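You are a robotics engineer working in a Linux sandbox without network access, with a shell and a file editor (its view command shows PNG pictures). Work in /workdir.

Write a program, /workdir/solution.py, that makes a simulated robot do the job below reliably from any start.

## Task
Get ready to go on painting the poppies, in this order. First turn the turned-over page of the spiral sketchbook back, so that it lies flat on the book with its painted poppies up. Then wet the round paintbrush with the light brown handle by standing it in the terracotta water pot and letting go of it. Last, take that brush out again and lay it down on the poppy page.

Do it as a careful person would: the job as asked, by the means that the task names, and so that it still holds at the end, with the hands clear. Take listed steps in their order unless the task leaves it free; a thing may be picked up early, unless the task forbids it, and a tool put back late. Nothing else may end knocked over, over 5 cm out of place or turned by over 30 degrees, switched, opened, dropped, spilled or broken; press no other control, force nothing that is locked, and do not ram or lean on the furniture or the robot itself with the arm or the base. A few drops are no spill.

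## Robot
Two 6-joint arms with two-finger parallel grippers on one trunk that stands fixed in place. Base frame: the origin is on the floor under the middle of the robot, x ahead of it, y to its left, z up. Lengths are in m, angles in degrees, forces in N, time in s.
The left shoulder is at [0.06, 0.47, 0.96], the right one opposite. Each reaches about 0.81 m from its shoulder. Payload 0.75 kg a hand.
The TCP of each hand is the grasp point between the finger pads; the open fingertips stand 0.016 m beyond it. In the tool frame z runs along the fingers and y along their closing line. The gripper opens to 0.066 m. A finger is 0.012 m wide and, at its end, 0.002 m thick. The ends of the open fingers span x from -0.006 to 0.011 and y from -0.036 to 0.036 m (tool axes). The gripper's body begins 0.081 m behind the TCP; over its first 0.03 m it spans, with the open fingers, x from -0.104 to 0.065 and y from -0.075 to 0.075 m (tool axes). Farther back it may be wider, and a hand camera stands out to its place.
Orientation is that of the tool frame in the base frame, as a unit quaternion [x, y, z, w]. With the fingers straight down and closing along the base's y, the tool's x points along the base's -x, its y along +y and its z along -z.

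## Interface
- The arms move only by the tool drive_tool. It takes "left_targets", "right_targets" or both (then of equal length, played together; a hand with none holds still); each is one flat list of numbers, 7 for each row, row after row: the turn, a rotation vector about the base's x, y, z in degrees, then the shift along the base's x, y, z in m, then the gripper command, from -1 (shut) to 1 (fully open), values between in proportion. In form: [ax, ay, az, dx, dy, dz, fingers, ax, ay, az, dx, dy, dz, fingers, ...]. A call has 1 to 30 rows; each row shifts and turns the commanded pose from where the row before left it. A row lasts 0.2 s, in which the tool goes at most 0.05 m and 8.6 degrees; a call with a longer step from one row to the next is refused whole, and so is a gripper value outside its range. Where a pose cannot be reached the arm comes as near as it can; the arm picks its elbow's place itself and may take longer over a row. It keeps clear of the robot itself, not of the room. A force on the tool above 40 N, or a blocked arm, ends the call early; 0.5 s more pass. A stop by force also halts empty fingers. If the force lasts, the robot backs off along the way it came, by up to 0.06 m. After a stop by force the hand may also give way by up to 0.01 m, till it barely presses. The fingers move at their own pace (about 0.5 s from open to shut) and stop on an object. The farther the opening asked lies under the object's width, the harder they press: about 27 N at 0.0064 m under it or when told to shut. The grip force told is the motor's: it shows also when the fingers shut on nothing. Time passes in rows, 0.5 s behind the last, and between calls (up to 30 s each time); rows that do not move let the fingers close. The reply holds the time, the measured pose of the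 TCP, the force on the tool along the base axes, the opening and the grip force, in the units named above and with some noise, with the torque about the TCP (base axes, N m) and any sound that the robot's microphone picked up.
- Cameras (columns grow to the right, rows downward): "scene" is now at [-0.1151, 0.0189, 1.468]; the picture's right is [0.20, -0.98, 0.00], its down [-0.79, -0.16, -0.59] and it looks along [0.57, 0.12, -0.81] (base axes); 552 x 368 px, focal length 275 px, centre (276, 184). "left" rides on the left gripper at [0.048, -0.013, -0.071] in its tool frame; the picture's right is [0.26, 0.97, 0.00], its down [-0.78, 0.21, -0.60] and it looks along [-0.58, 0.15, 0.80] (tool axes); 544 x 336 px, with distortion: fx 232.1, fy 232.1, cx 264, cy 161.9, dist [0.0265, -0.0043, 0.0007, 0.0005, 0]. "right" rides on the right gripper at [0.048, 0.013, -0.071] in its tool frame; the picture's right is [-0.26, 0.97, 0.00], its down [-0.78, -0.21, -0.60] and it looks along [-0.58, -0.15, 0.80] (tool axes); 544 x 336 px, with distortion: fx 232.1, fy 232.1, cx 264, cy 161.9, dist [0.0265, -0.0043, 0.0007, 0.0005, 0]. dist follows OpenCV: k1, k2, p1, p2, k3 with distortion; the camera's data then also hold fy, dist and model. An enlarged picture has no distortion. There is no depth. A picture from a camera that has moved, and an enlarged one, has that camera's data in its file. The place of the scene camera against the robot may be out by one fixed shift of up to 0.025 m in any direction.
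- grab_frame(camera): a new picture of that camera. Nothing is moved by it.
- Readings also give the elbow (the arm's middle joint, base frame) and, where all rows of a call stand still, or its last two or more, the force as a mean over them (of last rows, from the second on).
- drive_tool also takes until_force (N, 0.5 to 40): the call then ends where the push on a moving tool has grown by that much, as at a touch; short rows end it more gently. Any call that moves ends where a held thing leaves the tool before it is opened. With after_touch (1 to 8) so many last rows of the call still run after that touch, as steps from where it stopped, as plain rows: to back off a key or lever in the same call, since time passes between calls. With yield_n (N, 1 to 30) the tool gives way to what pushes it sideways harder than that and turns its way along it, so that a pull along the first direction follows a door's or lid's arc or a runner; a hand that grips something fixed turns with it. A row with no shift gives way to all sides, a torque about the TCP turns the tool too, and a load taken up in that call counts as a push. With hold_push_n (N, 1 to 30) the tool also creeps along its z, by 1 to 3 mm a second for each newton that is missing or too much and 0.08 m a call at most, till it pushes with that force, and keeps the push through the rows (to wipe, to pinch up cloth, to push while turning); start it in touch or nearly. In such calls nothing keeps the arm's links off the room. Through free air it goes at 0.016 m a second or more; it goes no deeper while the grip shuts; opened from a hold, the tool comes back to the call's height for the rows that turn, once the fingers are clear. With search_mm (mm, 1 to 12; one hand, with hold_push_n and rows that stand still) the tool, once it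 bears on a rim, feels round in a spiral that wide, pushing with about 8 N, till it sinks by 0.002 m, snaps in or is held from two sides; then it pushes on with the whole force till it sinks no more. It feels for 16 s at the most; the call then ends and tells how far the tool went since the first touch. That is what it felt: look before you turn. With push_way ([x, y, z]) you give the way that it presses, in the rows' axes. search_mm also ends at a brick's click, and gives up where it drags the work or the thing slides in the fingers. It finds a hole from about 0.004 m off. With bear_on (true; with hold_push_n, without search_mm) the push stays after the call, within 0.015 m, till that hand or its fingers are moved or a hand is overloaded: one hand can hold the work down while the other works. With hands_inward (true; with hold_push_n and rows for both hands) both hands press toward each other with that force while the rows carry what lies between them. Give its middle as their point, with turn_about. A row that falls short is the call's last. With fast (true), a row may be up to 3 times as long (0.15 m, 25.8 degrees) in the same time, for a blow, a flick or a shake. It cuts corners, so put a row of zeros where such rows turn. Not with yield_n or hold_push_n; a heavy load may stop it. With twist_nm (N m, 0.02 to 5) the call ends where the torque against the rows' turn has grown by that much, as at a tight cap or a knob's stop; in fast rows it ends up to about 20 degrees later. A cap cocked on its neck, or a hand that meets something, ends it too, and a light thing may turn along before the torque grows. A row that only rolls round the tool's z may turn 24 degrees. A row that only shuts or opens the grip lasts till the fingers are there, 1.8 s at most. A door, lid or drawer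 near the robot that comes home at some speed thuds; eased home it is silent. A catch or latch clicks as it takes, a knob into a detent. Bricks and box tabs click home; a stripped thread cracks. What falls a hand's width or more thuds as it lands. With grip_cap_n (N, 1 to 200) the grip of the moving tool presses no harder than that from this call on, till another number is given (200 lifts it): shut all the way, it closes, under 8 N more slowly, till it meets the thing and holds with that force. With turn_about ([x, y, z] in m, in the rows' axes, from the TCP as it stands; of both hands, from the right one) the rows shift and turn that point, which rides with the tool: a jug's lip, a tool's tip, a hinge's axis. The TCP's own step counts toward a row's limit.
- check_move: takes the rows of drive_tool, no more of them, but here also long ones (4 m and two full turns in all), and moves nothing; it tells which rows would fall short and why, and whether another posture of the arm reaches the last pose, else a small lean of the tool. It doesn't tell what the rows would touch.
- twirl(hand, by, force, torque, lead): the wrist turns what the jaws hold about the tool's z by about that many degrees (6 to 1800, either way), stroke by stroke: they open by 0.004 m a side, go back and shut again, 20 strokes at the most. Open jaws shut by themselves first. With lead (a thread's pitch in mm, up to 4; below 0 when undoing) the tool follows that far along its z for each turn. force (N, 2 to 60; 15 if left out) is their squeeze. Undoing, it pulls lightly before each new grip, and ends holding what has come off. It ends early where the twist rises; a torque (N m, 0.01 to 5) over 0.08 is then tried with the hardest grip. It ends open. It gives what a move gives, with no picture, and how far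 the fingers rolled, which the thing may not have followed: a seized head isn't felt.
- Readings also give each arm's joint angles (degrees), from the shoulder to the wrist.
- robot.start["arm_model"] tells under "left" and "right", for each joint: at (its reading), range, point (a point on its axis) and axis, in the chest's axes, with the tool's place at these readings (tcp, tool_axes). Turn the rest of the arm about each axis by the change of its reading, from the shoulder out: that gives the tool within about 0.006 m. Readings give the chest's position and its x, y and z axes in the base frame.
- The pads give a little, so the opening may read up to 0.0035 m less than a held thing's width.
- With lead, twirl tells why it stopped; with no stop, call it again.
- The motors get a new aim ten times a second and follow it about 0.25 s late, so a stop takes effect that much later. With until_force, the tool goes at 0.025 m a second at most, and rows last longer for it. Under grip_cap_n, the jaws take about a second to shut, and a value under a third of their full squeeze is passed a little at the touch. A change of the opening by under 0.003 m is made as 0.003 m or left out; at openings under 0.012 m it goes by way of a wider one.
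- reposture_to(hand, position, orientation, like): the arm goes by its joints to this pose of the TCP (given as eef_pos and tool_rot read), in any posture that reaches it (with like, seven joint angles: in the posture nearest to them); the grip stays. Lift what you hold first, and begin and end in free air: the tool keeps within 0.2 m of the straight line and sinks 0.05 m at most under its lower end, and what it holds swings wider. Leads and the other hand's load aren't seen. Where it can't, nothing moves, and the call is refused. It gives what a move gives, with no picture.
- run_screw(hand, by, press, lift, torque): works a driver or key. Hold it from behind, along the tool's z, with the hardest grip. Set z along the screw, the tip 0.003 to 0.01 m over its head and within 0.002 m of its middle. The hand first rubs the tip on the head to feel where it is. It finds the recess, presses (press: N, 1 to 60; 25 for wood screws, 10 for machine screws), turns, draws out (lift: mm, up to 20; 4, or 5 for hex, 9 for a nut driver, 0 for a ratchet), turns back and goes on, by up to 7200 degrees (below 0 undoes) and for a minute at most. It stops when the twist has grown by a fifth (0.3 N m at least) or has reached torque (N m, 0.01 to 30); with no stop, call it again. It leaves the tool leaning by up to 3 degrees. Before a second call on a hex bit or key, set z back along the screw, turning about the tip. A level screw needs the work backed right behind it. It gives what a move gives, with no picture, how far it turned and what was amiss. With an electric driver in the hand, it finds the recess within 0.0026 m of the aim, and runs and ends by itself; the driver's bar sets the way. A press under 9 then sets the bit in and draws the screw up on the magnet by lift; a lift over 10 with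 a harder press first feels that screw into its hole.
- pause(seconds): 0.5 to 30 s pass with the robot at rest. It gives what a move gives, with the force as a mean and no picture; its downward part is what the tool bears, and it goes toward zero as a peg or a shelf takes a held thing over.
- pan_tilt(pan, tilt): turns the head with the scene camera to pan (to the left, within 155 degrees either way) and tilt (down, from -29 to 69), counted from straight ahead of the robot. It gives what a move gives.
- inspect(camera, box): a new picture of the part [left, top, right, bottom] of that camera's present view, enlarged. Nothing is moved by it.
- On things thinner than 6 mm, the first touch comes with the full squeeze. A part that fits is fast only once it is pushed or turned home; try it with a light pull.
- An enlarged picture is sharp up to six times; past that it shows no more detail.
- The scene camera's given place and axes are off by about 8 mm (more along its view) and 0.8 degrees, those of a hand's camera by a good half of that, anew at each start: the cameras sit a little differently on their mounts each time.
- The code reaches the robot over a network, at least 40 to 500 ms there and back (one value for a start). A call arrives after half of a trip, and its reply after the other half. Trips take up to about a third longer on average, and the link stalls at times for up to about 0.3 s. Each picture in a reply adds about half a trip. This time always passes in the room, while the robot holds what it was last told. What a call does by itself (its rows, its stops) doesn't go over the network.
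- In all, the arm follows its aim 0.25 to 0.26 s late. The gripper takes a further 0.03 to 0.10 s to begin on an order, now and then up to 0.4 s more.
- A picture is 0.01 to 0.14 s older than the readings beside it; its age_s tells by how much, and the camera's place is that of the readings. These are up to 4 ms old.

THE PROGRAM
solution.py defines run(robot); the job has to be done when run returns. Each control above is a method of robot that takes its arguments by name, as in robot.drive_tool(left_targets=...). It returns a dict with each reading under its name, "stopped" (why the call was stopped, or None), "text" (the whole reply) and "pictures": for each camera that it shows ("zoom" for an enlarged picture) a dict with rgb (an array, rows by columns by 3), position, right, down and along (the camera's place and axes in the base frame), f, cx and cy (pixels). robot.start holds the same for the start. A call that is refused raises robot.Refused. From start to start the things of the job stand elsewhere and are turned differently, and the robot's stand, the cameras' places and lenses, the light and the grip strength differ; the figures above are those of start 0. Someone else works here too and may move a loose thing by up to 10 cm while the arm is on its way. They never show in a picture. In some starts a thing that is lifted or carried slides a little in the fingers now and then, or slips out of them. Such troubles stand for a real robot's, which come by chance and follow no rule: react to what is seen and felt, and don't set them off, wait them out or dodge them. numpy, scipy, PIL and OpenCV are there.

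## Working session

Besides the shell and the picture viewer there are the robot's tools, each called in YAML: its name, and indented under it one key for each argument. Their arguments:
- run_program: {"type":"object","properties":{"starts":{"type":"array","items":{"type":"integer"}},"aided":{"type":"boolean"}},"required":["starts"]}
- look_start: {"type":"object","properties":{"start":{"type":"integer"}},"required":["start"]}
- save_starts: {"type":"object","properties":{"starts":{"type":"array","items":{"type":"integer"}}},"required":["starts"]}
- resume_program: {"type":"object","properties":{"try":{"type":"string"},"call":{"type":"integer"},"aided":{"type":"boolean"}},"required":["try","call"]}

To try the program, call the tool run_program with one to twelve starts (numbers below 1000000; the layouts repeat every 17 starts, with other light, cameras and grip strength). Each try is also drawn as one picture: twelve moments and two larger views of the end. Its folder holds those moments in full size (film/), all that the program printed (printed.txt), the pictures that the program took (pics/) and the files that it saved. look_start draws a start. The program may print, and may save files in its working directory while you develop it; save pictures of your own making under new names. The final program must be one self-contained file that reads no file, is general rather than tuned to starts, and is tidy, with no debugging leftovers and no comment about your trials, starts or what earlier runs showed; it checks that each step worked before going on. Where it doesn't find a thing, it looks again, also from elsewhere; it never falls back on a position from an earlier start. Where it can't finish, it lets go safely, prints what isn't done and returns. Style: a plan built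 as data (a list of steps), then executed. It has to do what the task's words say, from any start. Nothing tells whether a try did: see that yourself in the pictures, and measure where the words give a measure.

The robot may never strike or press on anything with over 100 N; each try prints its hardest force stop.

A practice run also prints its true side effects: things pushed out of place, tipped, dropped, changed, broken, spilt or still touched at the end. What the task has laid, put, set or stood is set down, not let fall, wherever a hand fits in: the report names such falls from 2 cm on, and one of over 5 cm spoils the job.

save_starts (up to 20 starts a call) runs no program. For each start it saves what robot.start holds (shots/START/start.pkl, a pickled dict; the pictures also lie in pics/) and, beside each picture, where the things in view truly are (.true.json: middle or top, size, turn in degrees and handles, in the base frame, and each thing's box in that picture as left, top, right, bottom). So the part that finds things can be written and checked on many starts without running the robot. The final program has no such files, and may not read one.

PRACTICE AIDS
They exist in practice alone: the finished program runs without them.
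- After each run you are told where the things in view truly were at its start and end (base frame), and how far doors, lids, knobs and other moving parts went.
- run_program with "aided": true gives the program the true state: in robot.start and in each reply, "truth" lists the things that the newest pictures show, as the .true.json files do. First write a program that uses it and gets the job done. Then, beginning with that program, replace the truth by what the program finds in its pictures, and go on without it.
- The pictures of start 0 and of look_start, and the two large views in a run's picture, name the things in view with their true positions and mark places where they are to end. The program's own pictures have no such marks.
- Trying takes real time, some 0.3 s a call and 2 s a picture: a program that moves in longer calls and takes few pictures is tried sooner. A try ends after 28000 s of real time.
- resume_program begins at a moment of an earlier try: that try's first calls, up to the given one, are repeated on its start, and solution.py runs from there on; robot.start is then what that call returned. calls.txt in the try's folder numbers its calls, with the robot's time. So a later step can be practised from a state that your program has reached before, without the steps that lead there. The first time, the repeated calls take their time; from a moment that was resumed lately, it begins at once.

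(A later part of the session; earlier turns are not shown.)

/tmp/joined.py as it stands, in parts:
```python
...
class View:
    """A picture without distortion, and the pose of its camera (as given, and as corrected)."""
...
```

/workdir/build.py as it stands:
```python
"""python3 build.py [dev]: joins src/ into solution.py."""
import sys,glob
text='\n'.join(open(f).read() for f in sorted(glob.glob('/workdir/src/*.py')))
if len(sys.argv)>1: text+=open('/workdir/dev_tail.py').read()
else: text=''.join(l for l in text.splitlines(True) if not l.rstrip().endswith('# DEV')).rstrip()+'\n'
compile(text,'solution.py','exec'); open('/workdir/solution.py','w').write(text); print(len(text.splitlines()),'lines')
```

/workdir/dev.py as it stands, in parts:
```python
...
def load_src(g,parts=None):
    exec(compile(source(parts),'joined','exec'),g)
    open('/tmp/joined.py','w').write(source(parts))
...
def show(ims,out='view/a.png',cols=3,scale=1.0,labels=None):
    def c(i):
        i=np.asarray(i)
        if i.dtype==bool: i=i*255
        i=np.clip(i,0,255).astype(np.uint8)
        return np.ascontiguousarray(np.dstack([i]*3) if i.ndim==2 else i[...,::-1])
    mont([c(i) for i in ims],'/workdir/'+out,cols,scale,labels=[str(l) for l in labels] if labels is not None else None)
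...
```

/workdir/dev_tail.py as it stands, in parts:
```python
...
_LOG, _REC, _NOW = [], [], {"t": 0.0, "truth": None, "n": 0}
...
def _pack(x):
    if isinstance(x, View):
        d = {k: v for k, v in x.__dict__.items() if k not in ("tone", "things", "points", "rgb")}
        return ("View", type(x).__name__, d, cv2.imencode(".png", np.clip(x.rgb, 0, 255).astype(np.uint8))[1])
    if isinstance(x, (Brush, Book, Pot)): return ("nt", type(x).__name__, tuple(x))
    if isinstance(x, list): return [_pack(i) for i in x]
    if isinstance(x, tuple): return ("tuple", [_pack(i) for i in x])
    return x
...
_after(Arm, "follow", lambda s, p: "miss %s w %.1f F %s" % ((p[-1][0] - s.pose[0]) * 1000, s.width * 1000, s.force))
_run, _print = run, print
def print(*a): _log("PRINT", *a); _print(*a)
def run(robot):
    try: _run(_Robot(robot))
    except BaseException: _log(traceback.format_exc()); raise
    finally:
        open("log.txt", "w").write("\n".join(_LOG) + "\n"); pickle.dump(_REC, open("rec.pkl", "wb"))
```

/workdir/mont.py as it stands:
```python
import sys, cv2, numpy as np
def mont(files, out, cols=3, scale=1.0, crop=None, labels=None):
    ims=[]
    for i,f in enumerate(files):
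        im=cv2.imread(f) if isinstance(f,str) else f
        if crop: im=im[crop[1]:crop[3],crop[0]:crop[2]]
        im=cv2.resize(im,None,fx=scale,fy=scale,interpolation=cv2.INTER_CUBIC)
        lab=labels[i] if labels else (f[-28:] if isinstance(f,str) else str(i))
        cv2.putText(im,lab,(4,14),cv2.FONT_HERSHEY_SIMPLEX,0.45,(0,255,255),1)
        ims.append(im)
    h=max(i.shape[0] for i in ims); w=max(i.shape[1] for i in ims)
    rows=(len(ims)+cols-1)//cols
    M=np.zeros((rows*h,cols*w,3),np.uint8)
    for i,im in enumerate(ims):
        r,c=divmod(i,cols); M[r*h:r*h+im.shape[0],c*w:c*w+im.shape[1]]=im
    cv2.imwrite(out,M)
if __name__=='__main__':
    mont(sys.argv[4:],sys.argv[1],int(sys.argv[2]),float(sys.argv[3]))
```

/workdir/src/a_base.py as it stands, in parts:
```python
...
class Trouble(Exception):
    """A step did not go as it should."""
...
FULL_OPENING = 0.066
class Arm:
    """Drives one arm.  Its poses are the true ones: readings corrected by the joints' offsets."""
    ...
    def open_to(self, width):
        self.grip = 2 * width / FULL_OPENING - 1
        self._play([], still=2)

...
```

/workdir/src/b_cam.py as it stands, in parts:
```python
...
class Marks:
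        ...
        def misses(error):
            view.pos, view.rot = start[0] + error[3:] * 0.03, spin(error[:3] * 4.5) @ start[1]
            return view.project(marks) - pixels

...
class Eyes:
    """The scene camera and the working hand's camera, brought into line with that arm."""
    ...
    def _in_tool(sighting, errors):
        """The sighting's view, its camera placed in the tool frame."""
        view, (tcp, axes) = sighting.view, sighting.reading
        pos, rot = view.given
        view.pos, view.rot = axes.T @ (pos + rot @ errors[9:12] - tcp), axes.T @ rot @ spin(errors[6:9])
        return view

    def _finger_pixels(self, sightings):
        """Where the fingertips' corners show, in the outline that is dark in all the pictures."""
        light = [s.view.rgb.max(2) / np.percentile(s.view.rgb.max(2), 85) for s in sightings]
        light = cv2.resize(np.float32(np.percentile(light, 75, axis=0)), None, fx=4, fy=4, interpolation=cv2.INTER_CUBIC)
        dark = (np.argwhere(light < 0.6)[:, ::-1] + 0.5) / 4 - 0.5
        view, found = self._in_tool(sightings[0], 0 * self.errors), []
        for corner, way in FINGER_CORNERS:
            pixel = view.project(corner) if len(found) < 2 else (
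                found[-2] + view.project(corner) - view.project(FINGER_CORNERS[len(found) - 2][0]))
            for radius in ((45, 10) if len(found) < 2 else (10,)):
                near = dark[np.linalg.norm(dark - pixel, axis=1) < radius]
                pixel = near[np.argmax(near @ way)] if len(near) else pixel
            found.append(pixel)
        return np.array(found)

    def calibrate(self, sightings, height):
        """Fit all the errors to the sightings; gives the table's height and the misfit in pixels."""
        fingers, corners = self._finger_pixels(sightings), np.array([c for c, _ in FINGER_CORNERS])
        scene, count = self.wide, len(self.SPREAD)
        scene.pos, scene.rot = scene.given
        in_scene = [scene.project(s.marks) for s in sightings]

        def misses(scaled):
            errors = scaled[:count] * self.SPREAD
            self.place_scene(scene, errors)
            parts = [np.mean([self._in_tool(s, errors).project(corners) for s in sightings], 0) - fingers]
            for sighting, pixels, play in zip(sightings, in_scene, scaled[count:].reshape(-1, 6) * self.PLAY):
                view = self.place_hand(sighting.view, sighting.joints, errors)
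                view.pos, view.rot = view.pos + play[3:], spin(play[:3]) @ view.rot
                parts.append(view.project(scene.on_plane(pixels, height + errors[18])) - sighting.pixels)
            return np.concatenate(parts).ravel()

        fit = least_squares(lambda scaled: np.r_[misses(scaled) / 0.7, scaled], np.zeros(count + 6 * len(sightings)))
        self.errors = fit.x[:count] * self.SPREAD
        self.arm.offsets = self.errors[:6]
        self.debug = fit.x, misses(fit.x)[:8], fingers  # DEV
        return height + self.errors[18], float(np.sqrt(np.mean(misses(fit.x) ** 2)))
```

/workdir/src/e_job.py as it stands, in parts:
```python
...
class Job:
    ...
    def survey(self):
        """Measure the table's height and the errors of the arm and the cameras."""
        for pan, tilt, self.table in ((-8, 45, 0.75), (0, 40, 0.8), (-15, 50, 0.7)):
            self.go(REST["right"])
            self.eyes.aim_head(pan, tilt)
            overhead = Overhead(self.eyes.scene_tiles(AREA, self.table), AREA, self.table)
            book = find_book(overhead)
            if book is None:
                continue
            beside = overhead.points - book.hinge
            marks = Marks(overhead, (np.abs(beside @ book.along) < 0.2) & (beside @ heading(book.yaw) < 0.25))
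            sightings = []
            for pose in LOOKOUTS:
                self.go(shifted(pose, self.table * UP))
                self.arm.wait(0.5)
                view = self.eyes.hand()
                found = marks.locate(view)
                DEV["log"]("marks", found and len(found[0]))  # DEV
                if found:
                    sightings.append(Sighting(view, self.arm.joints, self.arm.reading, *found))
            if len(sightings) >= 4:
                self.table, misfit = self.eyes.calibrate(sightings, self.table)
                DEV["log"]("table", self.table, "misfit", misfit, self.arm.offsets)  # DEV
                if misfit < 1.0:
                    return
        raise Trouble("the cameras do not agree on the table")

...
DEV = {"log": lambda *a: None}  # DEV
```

```bash
cd /workdir; grep -n "== stand" runs/010_start0/log.txt; sed -n '/== stand/,$p' runs/010_start0/log.txt | cut -c1-170; sed -n '/== raise/,/PRINT/p' runs/010_start10/log.txt | cut -c1-170; grep -E "table|marks" runs/010_start10/log.txt
```

```text
99: 182.6 #111 == stand the brush in the pot and let go of it
 182.6 #111 == stand the brush in the pot and let go of it
 187.3 #112     TRUTH round paintbrush [0.401, -0.284, 0.953] -29.0 12 
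 188.3 #113     TRUTH round paintbrush [0.401, -0.282, 0.95] -30.0 12 
 188.3 #113   r settle miss [ 0.6  1.1 -1. ] turn 0.6 lead [ 1.1  3.7 -4.9] q [   7.  -11.  131.   75.   45. -101.]
 188.3 #115 fit_held [15] mid [52.4 -0.2 32.9] az 180.0 el -20.4 score 0.699 [-0.1 -0.2  0.  -0.2]
 188.3 #116 find_pot [16] foot [ 399.3 -295.7  748.9] [0.95, 0.18, 0.15] 
 193.0 #117     TRUTH round paintbrush [0.405, -0.273, 0.835] -30.0 40 
 193.0 #117   r follow miss [ 3.1  3.9 -0.1] w 3.6 F [-11.   -4.4   0.3]
 194.1 #118     TRUTH round paintbrush [0.407, -0.271, 0.828] -30.0 40 
 194.1 #118   r settle miss [ 1.5  0.9 -0.5] turn 0.9 lead [ 4.2  3.9 -0. ] q [ 22.  10. 119.  39.  32. -65.]
 195.3 #119     TRUTH round paintbrush [0.408, -0.276, 0.816] -26.0 44 
 195.3 #119   r open_to 30 -> 29.5
 196.8 #120   r follow miss [0.4 2.4 7.7] w 29.5 F [12.2  5.7 -3.9]
 198.0 #121   r open_to 66 -> 65.5
 200.6 #123 find_pot [17] foot [ 399.3 -295.8  748.9] [0.8, 0.17, 0.1] 
 200.6 #125 fit_standing [18] mid [ 409.2 -280.7  815.3] az 55.2 el 45.7 score 0.753 
 200.6 #125 == take the brush out again
 205.0 #127   r settle miss [0.3 0.3 0.3] turn 0.8 lead [ 4.4  3.5 -0.2] q [ 23.   5. 117.  25.  39. -47.]
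 205.0 #128 find_pot [19] foot [ 399.1 -295.8  748.9] [0.92, 0.17, 0.1] 
 205.0 #130 fit_standing [20] mid [ 408.  -282.3  813.5] az 55.1 el 45.5 score 0.696 
 208.0 #131   r open_to 30 -> 29.5
 209.4 #132   r follow miss [ 3.3  3.8 -1.5] w 29.5 F [-4.7 -3.5  3.6]
 210.4 #133   r settle miss [1.2 0.4 0.4] turn 0.9 lead [ 4.1  3.3 -1.3] q [ 24.  13. 116.  28.  32. -50.]
 211.7 #134     TRUTH round paintbrush [0.407, -0.276, 0.816] -32.0 44 
 211.7 #134   r open_to 0 -> 3.2
 214.9 #135     TRUTH round paintbrush [0.406, -0.276, 0.937] -32.0 15 
 214.9 #135     TRUTH terracotta water pot [0.395, -0.294, 0.795] -99.0 0 
 214.9 #135   r follow miss [ 1.9  3.6 10.1] w 3.2 F [ 1.1  1.6 -8. ]
 214.9 #135 == lay the brush on the poppy page
 221.8 #136     TRUTH round paintbrush [0.487, -0.033, 0.852] 89.0 90 
 222.8 #137     TRUTH round paintbrush [0.483, -0.037, 0.818] 90.0 88 
 223.9 #138     TRUTH round paintbrush [0.485, -0.033, 0.819] 90.0 89 
 223.9 #138   r settle miss [-0.2  1.3  1. ] turn 1.1 lead [2.2 5.5 2.2] q [  55.   44.   69.  -17.   58. -115.]
 223.9 #140 fit_held [21] mid [54.9  0.2 49.9] az 180.0 el -36.6 score 0.105 [-16.6   1.5   3.3   0.2]
 223.9 #141 find_book [22] hinge [439.3  62.4 759.9] yaw -61.4 ang 0.0 [0.42, 0.24, 0.29, 0.66] 
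 226.8 #142     TRUTH round paintbrush [0.483, -0.036, 0.791] 89.0 88 
 226.8 #142   r follow miss [ 1.5  3.7 -1.1] w 3.2 F [2.8 3.7 5.6]
 227.9 #143     TRUTH round paintbrush [0.484, -0.035, 0.776] 90.0 88 
 227.9 #143   down [ 1.6  3.  -5.5] lead [2.6 5.2 1.8] F [ -6.7 -10.5   4.6]
 228.8 #144     TRUTH round paintbrush [0.486, -0.034, 0.774] 90.0 89 
 228.8 #144   down [-0.6  1.1 -3.7] lead [1.4 5.1 0.3] F [-5.5 -9.   3.8]
 229.6 #145     TRUTH round paintbrush [0.487, -0.03, 0.774] 90.0 89 
 229.6 #145   down [-1.6 -1.5 -3.2] lead [ 0.1  3.2 -1.5] F [1.6 1.9 4.2]
 230.4 #146     TRUTH round paintbrush [0.487, -0.03, 0.774] 90.0 90 
 230.4 #146   down [-1.7 -1.5 -2.8] lead [-0.9  2.3 -3.1] F [ 6.5 11.1  9.1]
 231.3 #147   down [-1.7 -1.5 -2.7] lead [-1.9  1.4 -5. ] F [ 5.7 10.2 10.2]
 232.5 #148     TRUTH round paintbrush [0.487, -0.03, 0.77] 90.0 90 
 232.5 #148   r open_to 22 -> 22.0
 234.0 #149     TRUTH poppy page [0.491, -0.033, 0.765] None None -0.0
 234.0 #149     TRUTH round paintbrush [0.486, -0.031, 0.769] 91.0 90 
 234.0 #149     TRUTH sketchbook [0.485, -0.022, 0.761] -61.0 0 
 234.0 #149   r follow miss [ 4.4  9.3 23.5] w 22.3 F [ 3.4  4.3 -7.8]
 235.2 #150   r open_to 66 -> 65.9
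 244.7 #158 find_book [23] hinge [438.6  61.4 759.9] yaw -61.2 ang 0.0 [0.4, 0.39, 0.41, 0.84] 
 244.7 #158 find_pot [24] foot [ 396.  -298.8  748.9] [0.98, 0.16, 0.21] 
 244.7 #158 find_lying [25] mid [503.2 -36.5 752.4] az 180.0 el 0.0 score 0.373 rivals [0.17, 0.169] 
 244.7 #159 fit_standing [26] mid [ 414.2 -273.3  824.1] az 15.2 el 53.9 score 0.072 
 244.7 #159 fit_lying [27] mid [491.9 -35.9 766.9] az 180.0 el 0.0 score 0.383 
 244.7 #159 PRINT Done: the page is turned back, and the wetted brush lies on it.
  72.4 #39  == raise the poppy page with the left hand
  83.2 #40    l open_to 0 -> 0.0
  93.2 #43    l settle miss [ 0.   0.1 -0.9] turn 0.4 lead [ 2.9 -3.9 -9.3] q [   9.   10.  142.  109.   46. -149.]
  93.2 #44  find_book [6] hinge [516.8  62.  786.8] yaw -61.1 ang 151.3 [0.25, 0.65, 0.34, 0.33, 1.19] 
  99.0 #45      TRUTH poppy page [0.488, 0.155, 0.808] None None 153.4
  99.0 #45      TRUTH sketchbook [0.584, -0.023, 0.761] -61.0 0 
  99.0 #45    l follow miss [ 3.6 -4.7 -0.9] w 0.0 F [-9.   5.5  0.3]
 103.1 #48    l settle miss [-0.6  0.8 -0.9] turn 0.5 lead [ 2.9 -3.5 -5.7] q [  28.   14.  113.   94.   29. -113.]
 103.1 #48  == bring the page down with the right hand
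 115.9 #52    r settle miss [ 0.2 -1.3 -0.8] turn 0.5 lead [3.9 2.  3.2] q [  78.   23.   93.  -73.   42. -120.]
 117.9 #53    r follow miss [3.9 3.7 3.3] w 66.1 F [ -6.  -17.5   2.6]
 123.1 #54    r follow miss [ 3.9 -0.2 -3.7] w 66.1 F [1.  2.8 5.5]
 125.3 #55    r follow miss [ 4.2  5.1 -0. ] w 66.1 F [ -7.6 -10.9   6.2]
 126.8 #56    r settle miss [0.1 0.6 0.3] turn 1.0 lead [3.7 4.9 1.1] q [  52.   36.  106. -113.   34.   12.]
 139.3 #60    r open_to 66 -> 66.1
 147.7 #68  find_book [7] hinge [517.4  60.3 786.8] yaw -60.5 ang 153.1 [0.27, 0.65, 0.28, 0.36, 1.2] 
 147.7 #68  find_pot [8] foot [ 595.4 -345.3  775.8] [0.74, 0.75, 0.19] 
 147.7 #68  find_lying [9] mid [ 635.1 -242.   779.3] az 0.4 el 0.0 score 0.587 rivals [0.231, 0.202] 
 147.7 #69  fit_standing [10] mid [ 567.2 -329.5  850.9] az 100.9 el 52.3 score 0.073 
 147.7 #69  fit_lying [11] mid [ 635.1 -242.   779.3] az 0.4 el 0.0 score 0.588 
 147.7 #69  PRINT Could not bring the page down with the right hand: the poppies do not show on the book
  21.2 #14  marks 116
  27.0 #17  marks 96
  34.1 #20  marks 71
  42.8 #23  marks 26
  57.0 #27  marks 64
  63.9 #30  marks 119
  63.9 #30  table 0.7758 misfit 0.6514 [-0.1 -1.9  2.   0.7  1.  14.1]
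```

View /workdir/runs/010_start10/film.png

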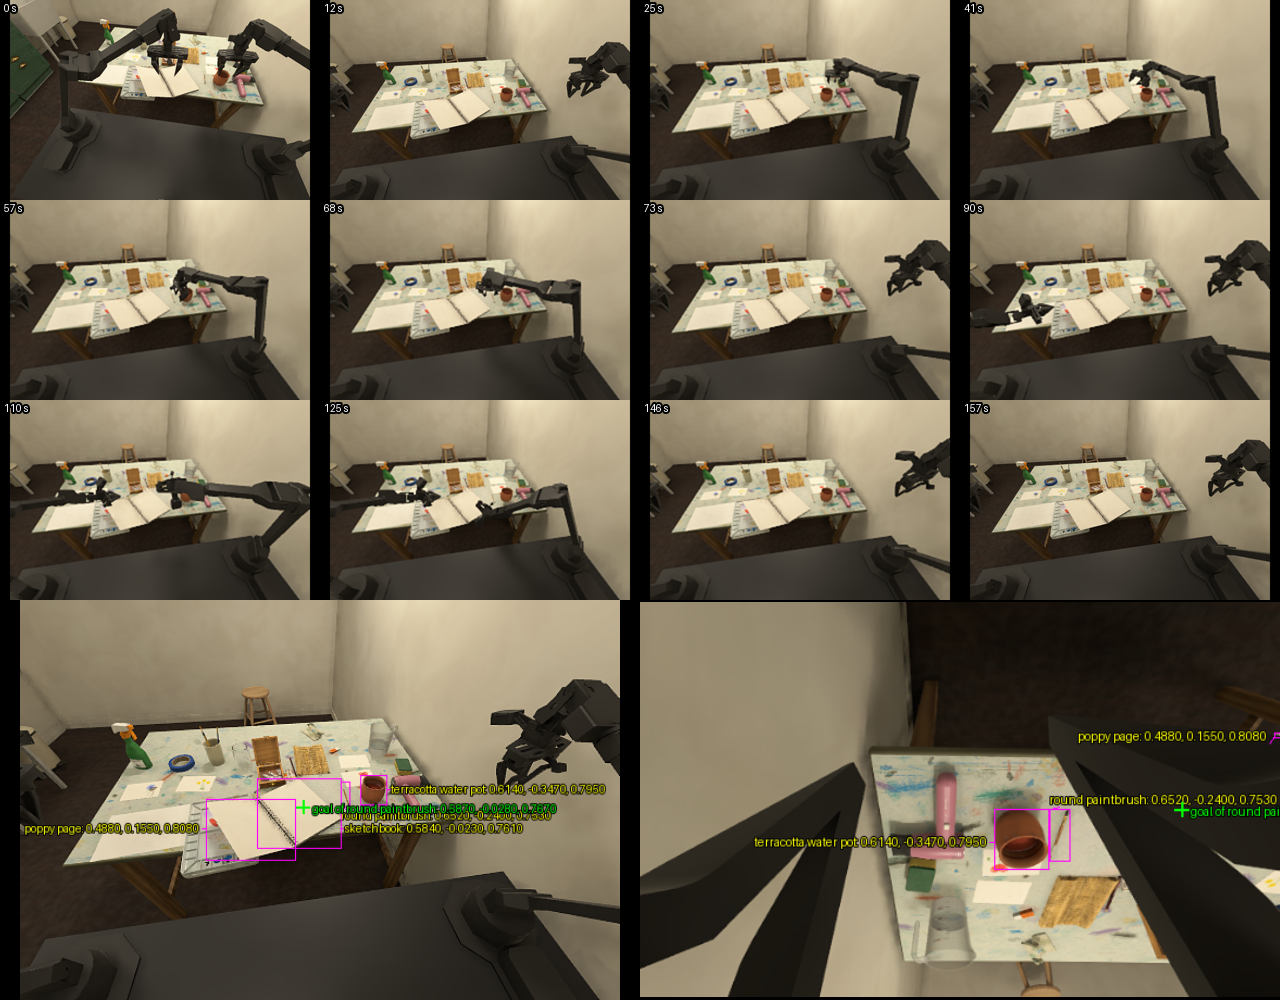

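```bash
cd /workdir; ls runs/010_start10/pics | head -40; sed -n '/== lay the brush ready/,/== stand/p' runs/010_start0/log.txt | grep -v -E "TRUTH|down" | cut -c1-170; python3 mont.py view/a.png 3 0.9 $(ls runs/010_start10/pics/*right.png | head -7 | tail -6)
```

```text
000_left.json
000_left.png
000_right.json
000_right.png
000_scene.json
000_scene.png
006_scene.json
006_scene.png
007_zoom.json
007_zoom.png
008_zoom.json
008_zoom.png
009_zoom.json
009_zoom.png
010_zoom.json
010_zoom.png
011_zoom.json
011_zoom.png
012_zoom.json
012_zoom.png
016_right.json
016_right.png
020_right.json
020_right.png
024_right.json
024_right.png
028_right.json
028_right.png
034_right.json
034_right.png
038_right.json
038_right.png
042_zoom.json
042_zoom.png
044_zoom.json
044_zoom.png
045_zoom.json
045_zoom.png
046_zoom.json
046_zoom.png
 125.3 #70  == lay the brush ready to be taken by its handle
 138.2 #72    r settle miss [-1.4  0.1  0.1] turn 0.0 lead [2.8 2.1 1.1] q [24. 46. 63.  2. 71. 25.]
 138.2 #74  fit_lying [12] mid [ 552.9 -244.6  752.4] az 0.0 el 0.0 score 1.135 
 141.6 #75    r open_to 22 -> 22.3
 143.0 #76    r follow miss [ 1.6  0.8 -2.3] w 22.3 F [2.2 1.7 5.6]
 147.6 #81    r open_to 0 -> 5.8
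 149.2 #82    r follow miss [ 9.   5.1 23.5] w 5.8 F [-0.1 -0.8 -7.6]
 155.7 #84    r follow miss [ 2.1  2.9 -0.5] w 5.8 F [3.5 0.7 5. ]
 162.0 #91    r open_to 22 -> 21.2
 163.6 #92    r follow miss [ 8.8  6.2 25.4] w 22.0 F [-0.4  0.9 -7.2]
 163.6 #92  == take the brush by its handle
 165.2 #93    r open_to 66 -> 65.9
 168.1 #95    r settle miss [1.7 2.1 3. ] turn 1.4 lead [4.7 4.9 7. ] q [ 37.  49.  61. -17.  75. -76.]
 168.1 #97  fit_lying [13] mid [ 532.  -257.   752.4] az 119.7 el 0.0 score 0.994 
 172.5 #100   r settle miss [-0.9  0.3  0.7] turn 0.6 lead [ 4.3  5.6 19.3] q [ 38.  44.  71. -18.  71. -73.]
 172.5 #102 fit_lying [14] mid [ 532.3 -256.8  752.4] az 119.3 el 0.0 score 0.887 
 174.3 #103   r open_to 22 -> 22.0
 175.6 #104   r follow miss [ 1.2  1.5 -1. ] w 22.0 F [3.6 3.4 4.8]
 181.1 #110   r open_to 0 -> 3.6
 182.6 #111   r follow miss [ 6.6  7.1 22.2] w 3.6 F [ 0.  -0.4 -8.1]
 182.6 #111 == stand the brush in the pot and let go of it
```

View /workdir/view/a.png

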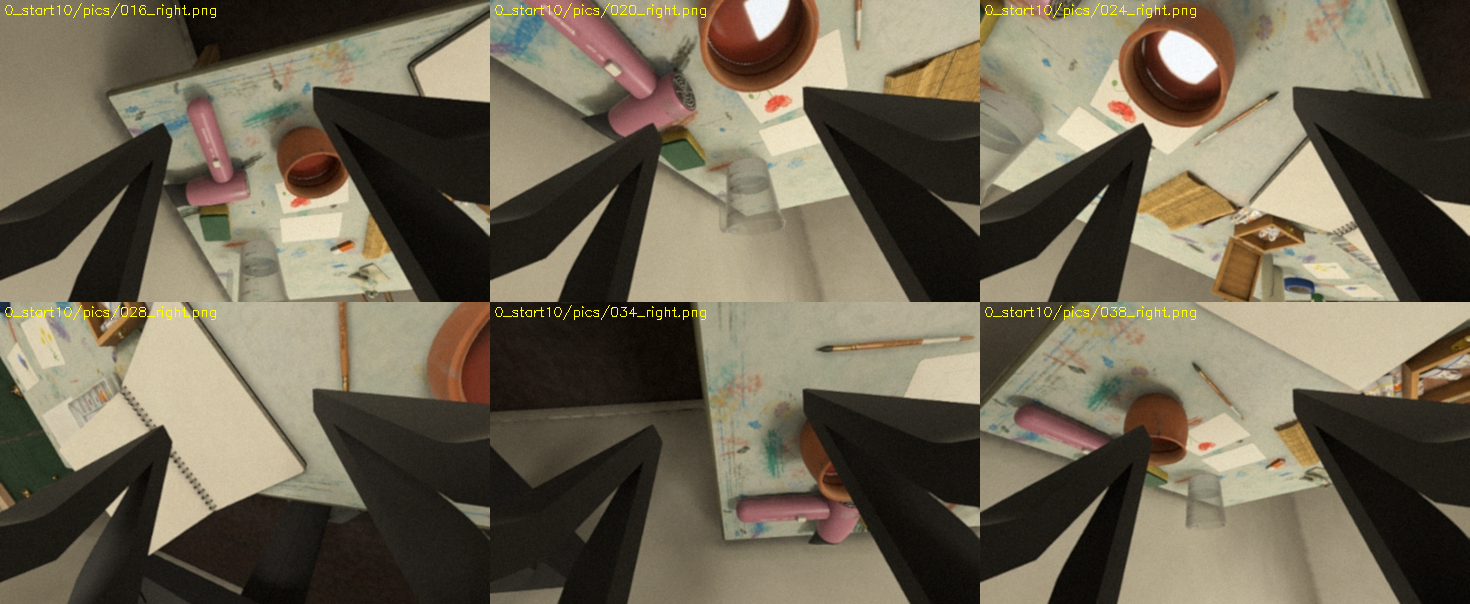

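```bash
cd /workdir; sed -n '/== lay the brush ready/,/== stand/p' runs/010_start0/log.txt | grep -E "TRUTH" | cut -c1-170 | tail -12; cat > t19.py <<'EOF'
from dev import *
import json
load_src(globals())
def pics(run):
    out=[]
    for f in sorted(glob.glob(f'runs/{run}/pics/*_right.png'))[1:7]:
        d=json.load(open(f[:-4]+'.json')); d['rgb']=np.array(Image.open(f).convert('RGB')); out.append(View(d))
    return out
ims=[]
for run in ('010_start10','010_start0','007_start1'):
    V=pics(run); light=np.array([v.rgb.max(2)/np.percentile(v.rgb.max(2),85) for v in V])
    for L in (np.percentile(light,75,axis=0),light.max(0)):
        c=cv2.resize(np.float32(L[60:200,130:400]),None,fx=1.5,fy=1.5); ims.append(c*200); 
        if L is not None and len(ims)%3==1: ims.append((c>0.6)*255)
show(ims,cols=3)
EOF
python3 t19.py
```

```text
 147.6 #81      TRUTH round paintbrush [0.553, -0.241, 0.753] -91.0 90 
 149.2 #82      TRUTH round paintbrush [0.542, -0.245, 0.79] -90.0 92 
 154.5 #83      TRUTH round paintbrush [0.548, -0.243, 0.813] 30.0 90 
 155.7 #84      TRUTH round paintbrush [0.548, -0.243, 0.774] 30.0 90 
 156.5 #85      TRUTH round paintbrush [0.549, -0.242, 0.762] 30.0 90 
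 157.4 #86      TRUTH round paintbrush [0.55, -0.241, 0.757] 30.0 90 
 158.2 #87      TRUTH round paintbrush [0.551, -0.24, 0.755] 30.0 90 
 159.1 #88      TRUTH round paintbrush [0.551, -0.239, 0.753] 30.0 90 
 163.6 #92      TRUTH round paintbrush [0.533, -0.249, 0.754] 30.0 90 
 165.2 #93      TRUTH round paintbrush [0.53, -0.251, 0.754] 30.0 90 
 181.1 #110     TRUTH round paintbrush [0.528, -0.252, 0.754] 29.0 90 
 182.6 #111     TRUTH round paintbrush [0.521, -0.259, 0.79] 28.0 90 
```

View /workdir/view/a.png

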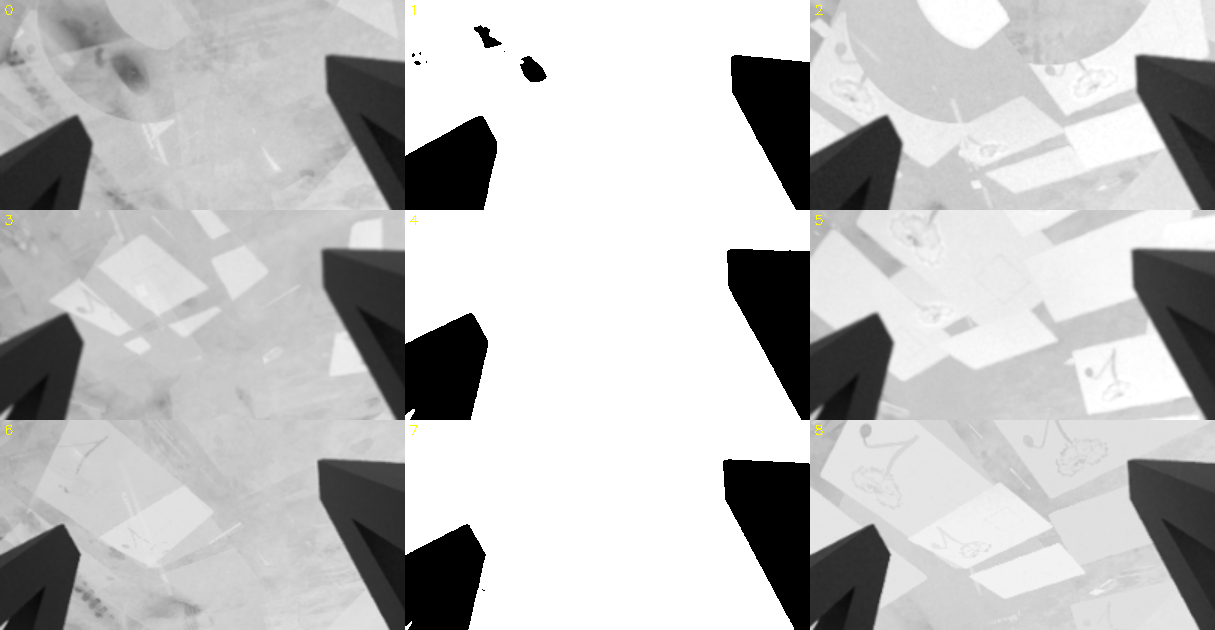

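```bash
cd /workdir; python3 - <<'EOF'
p='src/b_cam.py'; s=open(p).read()
old=s[s.index("        light = [s.view.rgb.max(2)"):s.index("        view, found = self._in_tool(sightings[0]")]
new='''        light = np.max([s.view.rgb.max(2) / np.percentile(s.view.rgb.max(2), 85) for s in sightings], 0)
        light = cv2.resize(np.float32(light), None, fx=4, fy=4, interpolation=cv2.INTER_CUBIC)
        _, labels, sizes, _ = cv2.connectedComponentsWithStats((light < 0.63).astype(np.uint8))
        dark = (np.argwhere((light < 0.63) & (sizes[labels, cv2.CC_STAT_AREA] > 50000))[:, ::-1] + 0.5) / 4 - 0.5
'''
s=s.replace(old,new)
s=s.replace('''        """Fit all the errors to the sightings; gives the table's height and the misfit in pixels."""''','''        """Fit all the errors to the sightings; gives the table's height, or None if they do not agree."""''')
old=s[s.index("        self.errors = fit.x[:count]"):]
new='''        misfit = np.sqrt(np.mean(misses(fit.x) ** 2))
        DEV["log"]("misfit", misfit, "errors", fit.x[:count], "play", np.abs(fit.x[count:]).max(), "fingers", misses(fit.x)[:8])  # DEV
        if misfit > 0.6 or np.abs(fit.x[:count]).max() > 5:
            return None
        self.errors = fit.x[:count] * self.SPREAD
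        self.arm.offsets = self.errors[:6]
        return height + self.errors[18]
'''
s=s.replace(old,new); open(p,'w').write(s)
p='src/e_job.py'; s=open(p).read()
old=s[s.index("            if len(sightings) >= 4:"):s.index('        raise Trouble("the cameras do not agree')]
new='''            height = self.eyes.calibrate(sightings, self.table) if len(sightings) >= 4 else None
            DEV["log"]("table", height, self.arm.offsets)  # DEV
            if height:
                self.table = height
                return
'''
s=s.replace(old,new); open(p,'w').write(s)
p='src/a_base.py'; s=open(p).read()
s=s.replace("self.grip = 2 * width / FULL_OPENING - 1","self.grip = min(2 * width / FULL_OPENING - 1, 1.0)")
open(p,'w').write(s)
p='dev_tail.py'; s=open(p).read()
s=s.replace('''_run, _print = run, print''','''_LAG = []
_play0 = Arm._play
def _play1(self, aims, *a, **k):
    before = self.aim, self.reading, self.joints
    aims = list(aims)
    try: return _play0(self, aims, *a, **k)
    finally: _LAG.append((self.side, _NOW["t"], before, aims, self.reading, self.joints, self.force, self.width))
Arm._play = _play1
_cal0 = Eyes.calibrate
def _cal1(self, sightings, height):
    _REC.append(("calibrate", _NOW["t"], _pack([self.wide, [tuple(s) for s in sightings], height]), None, _NOW["truth"]))
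    return _cal0(self, sightings, height)
Eyes.calibrate = _cal1
_run, _print = run, print''')
s=s.replace('''pickle.dump(_REC, open("rec.pkl", "wb"))''','''pickle.dump(_REC, open("rec.pkl", "wb"))
        pickle.dump(({k: v for k, v in robot.start.items() if k != "pictures"}, _LAG), open("lag.pkl", "wb"))''')
open(p,'w').write(s)
EOF
python3 build.py dev
```

```text
1566 lines
```

run_program:
  starts: [10,7,13]
  aided: true

```text
start 10: the program crashed; ended at 368 s after 188 calls; force stops 1, the hardest at 40 N; side effects: brush is still touched; picture: runs/011_start10/film.png
truly, at the start (base frame, m): poppy page middle [0.487, 0.155, 0.811], turned to 152.0 degrees (shut 0.0, open 160.0); round paintbrush middle [0.652, -0.24, 0.753], turned -90.0 degrees; terracotta water pot middle [0.614, -0.347, 0.795], turned -18.0 degrees; sketchbook middle [0.584, -0.022, 0.761], turned -61.0 degrees
truly, at the end (base frame, m): poppy page middle [0.591, -0.032, 0.765], turned to -0.0 degrees (shut 0.0, open 160.0); round paintbrush middle [0.521, -0.088, 0.769], turned 149.0 degrees; terracotta water pot middle [0.603, -0.36, 0.795], turned -18.0 degrees; sketchbook middle [0.585, -0.021, 0.761], turned -61.0 degrees; orange paint tube middle [0.787, 0.005, 0.754], turned -82.0 degrees; lemon yellow paint tube middle [0.802, -0.006, 0.757], turned -80.0 degrees; deep yellow paint tube middle [0.807, -0.023, 0.755], turned -75.0 degrees; mauve paint tube middle [0.798, 0.055, 0.767], turned -51.0 degrees; cobalt blue paint tube middle [0.789, 0.078, 0.765], turned -41.0 degrees; wooden paint box middle [0.799, 0.074, 0.765], turned -84.0 degrees; crimson paint tube middle [0.831, 0.037, 0.759], turned 97.0 degrees; poppy study card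 middle [0.75, -0.33, 0.75], turned -86.0 degrees; palette lid middle [0.516, 0.262, 0.754], turned -84.0 degrees; tube cap middle [0.826, 0.081, 0.761], turned -51.0 degrees; tube cap middle [0.814, 0.107, 0.761], turned -41.0 degrees; paint palette middle [0.517, 0.267, 0.765], turned -84.0 degrees
truly, parts that move: poppy page turns from 0 (shut) to 160 (open) degrees: 152 at the start, -0 to 152 on the way, -0 at the end; dryer switch slides from 0 (shut) to 12 (open) mm: -0 at the start, -0 to -0 on the way, -0 at the end; bamboo slats turns from 115 (shut) to 0 (open) degrees: 115.5 at the start, 115.5 to 115.5 on the way, 115.5 at the end; bamboo slats turns from 62 (shut) to 0 (open) degrees: 62.3 at the start, 62.3 to 62.3 on the way, 62.3 at the end; bamboo slats turns from 30 (shut) to 0 (open) degrees: 2.3 at the start, 2.3 to 2.3 on the way, 2.3 at the end; bamboo slats turns from 30 (shut) to 0 (open) degrees: 0 at the start, 0 to 0 on the way, 0 at the end; bamboo slats turns from 30 (shut) to 0 (open) degrees: -0 at the start, -0 to -0 on the way, -0 at the end; bamboo slats turns from 34 (shut) to 0 (open) degrees: 33.7 at the start, 33.7 to 33.7 on the way, 33.7 at the end
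ok is not where it was
Could not lay the brush on the poppy page: the arm finds no way to lay the brush down
Traceback (most recent call last):
  File "solution.py", line 1467, in run
    step.act(job)
    ~~~~~~~~^^^^^
  File "solution.py", line 1419, in lay_brush
    self.put_down(*self.approach(
                   ~~~~~~~~~~~~~^
  File "solution.py", line 1188, in approach
    poses = plan()
  File "solution.py", line 1420, in <lambda>
    lambda: self.best(layings(self.hold, page_spots(self.room.book)), BRUSH_OPENING, "lay the brush down"), look))
            ~~~~~~~~~^^^^^^^^^^^^^^^^^^^^^^^^^^^^^^^^^^^^^^^^^^^^^^^^^^^^^^^^^^^^^^^^^^^^^^^^^^^^^^^^^^^^^
  File "solution.py", line 1178, in best
    raise Trouble(f"the arm finds no way to {what}")
<run_path>.Trouble: the arm finds no way to lay the brush down

During handling of the above exception, another exception occurred:

Traceback (most recent call last):
  File "solution.py", line 1562, in run
    try: _run(_Robot(robot))
         ~~~~^^^^^^^^^^^^^^^
  File "solution.py", line 1474, in run
    job.free_hand()
    ~~~~~~~~~~~~~^^
  File "solution.py", line 1441, in free_hand
    self.put_down(hover, down)
    ~~~~~~~~~~~~~^^^^^^^^^^^^^
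  File "solution.py", line 1288, in put_down
    self.arm.touch_down(down)
    ~~~~~~~~~~~~~~~~~~~^^^^^^
  File "solution.py", line 249, in touch_down
    self._play([(self.aim[0] + [0.6 * miss[0], 0.6 * miss[1], -step], spin(0.4 * twist) @ self.aim[1])], still=0)
    ~~~~~~~~~~^^^^^^^^^^^^^^^^^^^^^^^^^^^^^^^^^^^^^^^^^^^^^^^^^^^^^^^^^^^^^^^^^^^^^^^^^^^^^^^^^^^^^^^^^^^^^^^^^^^
  File "solution.py", line 1551, in _play1
    try: return _play0(self, aims, *a, **k)
                ~~~~~~^^^^^^^^^^^^^^^^^^^^^
  File "solution.py", line 204, in _play
    raise Trouble(f"the {self.side} arm was stopped: {reply['stopped']}")
<run_path>.Trouble: the right arm was stopped: stopped in row 1 (right hand): the force on the tool passed its limit at 40 N (the readings are from after the stop); the commanded pose is now the measured one

start 7: the program crashed; ended at 254 s after 156 calls; force stops 1, the hardest at 45 N; side effects: brush is still touched; page is still touched; picture: runs/011_start7/film.png
truly, at the start (base frame, m): poppy page middle [0.387, 0.105, 0.811], turned to 152.0 degrees (shut 0.0, open 160.0); round paintbrush middle [0.552, -0.29, 0.753], turned -90.0 degrees; terracotta water pot middle [0.494, -0.381, 0.795], turned 162.0 degrees; sketchbook middle [0.484, -0.072, 0.761], turned -61.0 degrees; palette lid middle [0.416, 0.212, 0.754], turned -84.0 degrees; paint palette middle [0.417, 0.217, 0.765], turned -84.0 degrees; cordless hair dryer middle [0.486, -0.589, 0.779], turned -90.0 degrees
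truly, at the end (base frame, m): poppy page middle [0.497, -0.077, 0.765], turned to -0.0 degrees (shut 0.0, open 160.0); round paintbrush middle [0.5, -0.041, 0.78], turned 87.0 degrees; terracotta water pot middle [0.48, -0.397, 0.795], turned 165.0 degrees; sketchbook middle [0.491, -0.066, 0.761], turned -62.0 degrees; zinc white paint tube middle [0.683, 0.008, 0.759], turned -174.0 degrees; orange paint tube middle [0.691, -0.042, 0.754], turned -82.0 degrees; palette lid middle [0.416, 0.212, 0.754], turned -84.0 degrees; cobalt blue paint tube middle [0.689, 0.029, 0.765], turned -41.0 degrees; mauve paint tube middle [0.698, 0.005, 0.767], turned -51.0 degrees; lemon yellow paint tube middle [0.702, -0.055, 0.756], turned -79.0 degrees; paint palette middle [0.417, 0.217, 0.765], turned -84.0 degrees; tube cap middle [0.705, -0.017, 0.76], turned 97.0 degrees; wooden paint box middle [0.699, 0.024, 0.765], turned -84.0 degrees; deep yellow paint tube middle [0.709, -0.072, 0.755], turned -75.0 degrees; tube cap middle [0.714, 0.057, 0.761], turned -41.0 degrees; crimson paint tube middle [0.732, -0.013, 0.759], turned 97.0 degrees
truly, parts that move: poppy page turns from 0 (shut) to 160 (open) degrees: 152 at the start, -0 to 152 on the way, -0 at the end; dryer switch slides from 0 (shut) to 12 (open) mm: -0 at the start, -0 to -0 on the way, -0 at the end; bamboo slats turns from 115 (shut) to 0 (open) degrees: 115.5 at the start, 115.5 to 115.5 on the way, 115.5 at the end; bamboo slats turns from 62 (shut) to 0 (open) degrees: 62.3 at the start, 62.3 to 62.3 on the way, 62.3 at the end; bamboo slats turns from 30 (shut) to 0 (open) degrees: 2.3 at the start, 2.3 to 2.3 on the way, 2.3 at the end; bamboo slats turns from 30 (shut) to 0 (open) degrees: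 0 at the start, 0 to 0 on the way, 0 at the end; bamboo slats turns from 34 (shut) to 0 (open) degrees: 33.7 at the start, 33.7 to 33.7 on the way, 33.7 at the end; bamboo slats turns from 30 (shut) to 0 (open) degrees: -0 at the start, -0 to -0 on the way, -0 at the end
Could not lay the brush on the poppy page: the sketchbook is not where it was
Traceback (most recent call last):
  File "solution.py", line 1467, in run
    step.act(job)
    ~~~~~~~~^^^^^
  File "solution.py", line 1419, in lay_brush
    self.put_down(*self.approach(
                   ~~~~~~~~~~~~~^
  File "solution.py", line 1187, in approach
    look()
    ~~~~^^
  File "solution.py", line 1417, in look
    self.look_at_book()
    ~~~~~~~~~~~~~~~~~^^
  File "solution.py", line 1241, in look_at_book
    raise Trouble("the sketchbook is not where it was")
<run_path>.Trouble: the sketchbook is not where it was

During handling of the above exception, another exception occurred:

Traceback (most recent call last):
  File "solution.py", line 1562, in run
    try: _run(_Robot(robot))
         ~~~~^^^^^^^^^^^^^^^
  File "solution.py", line 1474, in run
    job.free_hand()
    ~~~~~~~~~~~~~^^
  File "solution.py", line 1441, in free_hand
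    self.put_down(hover, down)
    ~~~~~~~~~~~~~^^^^^^^^^^^^^
  File "solution.py", line 1288, in put_down
    self.arm.touch_down(down)
    ~~~~~~~~~~~~~~~~~~~^^^^^^
  File "solution.py", line 249, in touch_down
    self._play([(self.aim[0] + [0.6 * miss[0], 0.6 * miss[1], -step], spin(0.4 * twist) @ self.aim[1])], still=0)
    ~~~~~~~~~~^^^^^^^^^^^^^^^^^^^^^^^^^^^^^^^^^^^^^^^^^^^^^^^^^^^^^^^^^^^^^^^^^^^^^^^^^^^^^^^^^^^^^^^^^^^^^^^^^^^
  File "solution.py", line 1551, in _play1
    try: return _play0(self, aims, *a, **k)
                ~~~~~~^^^^^^^^^^^^^^^^^^^^^
  File "solution.py", line 204, in _play
    raise Trouble(f"the {self.side} arm was stopped: {reply['stopped']}")
<run_path>.Trouble: the right arm was stopped: stopped in row 1 (right hand): the force on the tool passed its limit at 45 N (the readings are from after the stop); the commanded pose is now the measured one

start 13: the program ran to its end; ended at 454 s after 272 calls; force stops 1, the hardest at 40 N; side effects: none; picture: runs/011_start13/film.png
truly, at the start (base frame, m): poppy page middle [0.437, 0.155, 0.811], turned to 152.0 degrees (shut 0.0, open 160.0); round paintbrush middle [0.602, -0.24, 0.753], turned -90.0 degrees; terracotta water pot middle [0.547, -0.335, 0.795], turned -146.0 degrees; sketchbook middle [0.534, -0.022, 0.761], turned -61.0 degrees; palette lid middle [0.466, 0.262, 0.754], turned -84.0 degrees; paint palette middle [0.467, 0.267, 0.765], turned -84.0 degrees; cordless hair dryer middle [0.536, -0.539, 0.779], turned -90.0 degrees
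truly, at the end (base frame, m): poppy page middle [0.545, -0.017, 0.765], turned to -0.0 degrees (shut 0.0, open 160.0); round paintbrush middle [0.545, -0.013, 0.77], turned 102.0 degrees; terracotta water pot middle [0.541, -0.351, 0.795], turned -145.0 degrees; sketchbook middle [0.54, -0.006, 0.761], turned -64.0 degrees; dryer switch middle [0.536, -0.498, 0.795], slid to -0.0 (shut 0.0, open 0.012)
truly, parts that move: poppy page turns from 0 (shut) to 160 (open) degrees: 152 at the start, -0 to 152 on the way, -0 at the end; dryer switch slides from 0 (shut) to 12 (open) mm: -0 at the start, -0 to -0 on the way, -0 at the end; bamboo slats turns from 115 (shut) to 0 (open) degrees: 115.5 at the start, 115.5 to 115.5 on the way, 115.5 at the end; bamboo slats turns from 62 (shut) to 0 (open) degrees: 62.3 at the start, 62.3 to 62.3 on the way, 62.3 at the end; bamboo slats turns from 30 (shut) to 0 (open) degrees: 2.3 at the start, 2.3 to 2.3 on the way, 2.3 at the end; bamboo slats turns from 30 (shut) to 0 (open) degrees: 0 at the start, 0 to 0 on the way, 0 at the end; bamboo slats turns from 34 (shut) to 0 (open) degrees: 33.7 at the start, 33.7 to 33.7 on the way, 33.7 at the end; bamboo slats turns from 30 (shut) to 0 (open) degrees: -0 at the start, -0 to -0 on the way, -0 at the end
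Could not lay the brush on the poppy page: the sketchbook is not where it was
Could not lay the brush on the poppy page: the poppies do not show on the book
Could not take the brush out again: the right arm was stopped: stopped in row 1 (right hand): the force on the tool passed its limit at 40 N (the readings are from after the stop); the commanded pose is now the measured one
Done: the page is turned back, and the wetted brush lies on it.
```

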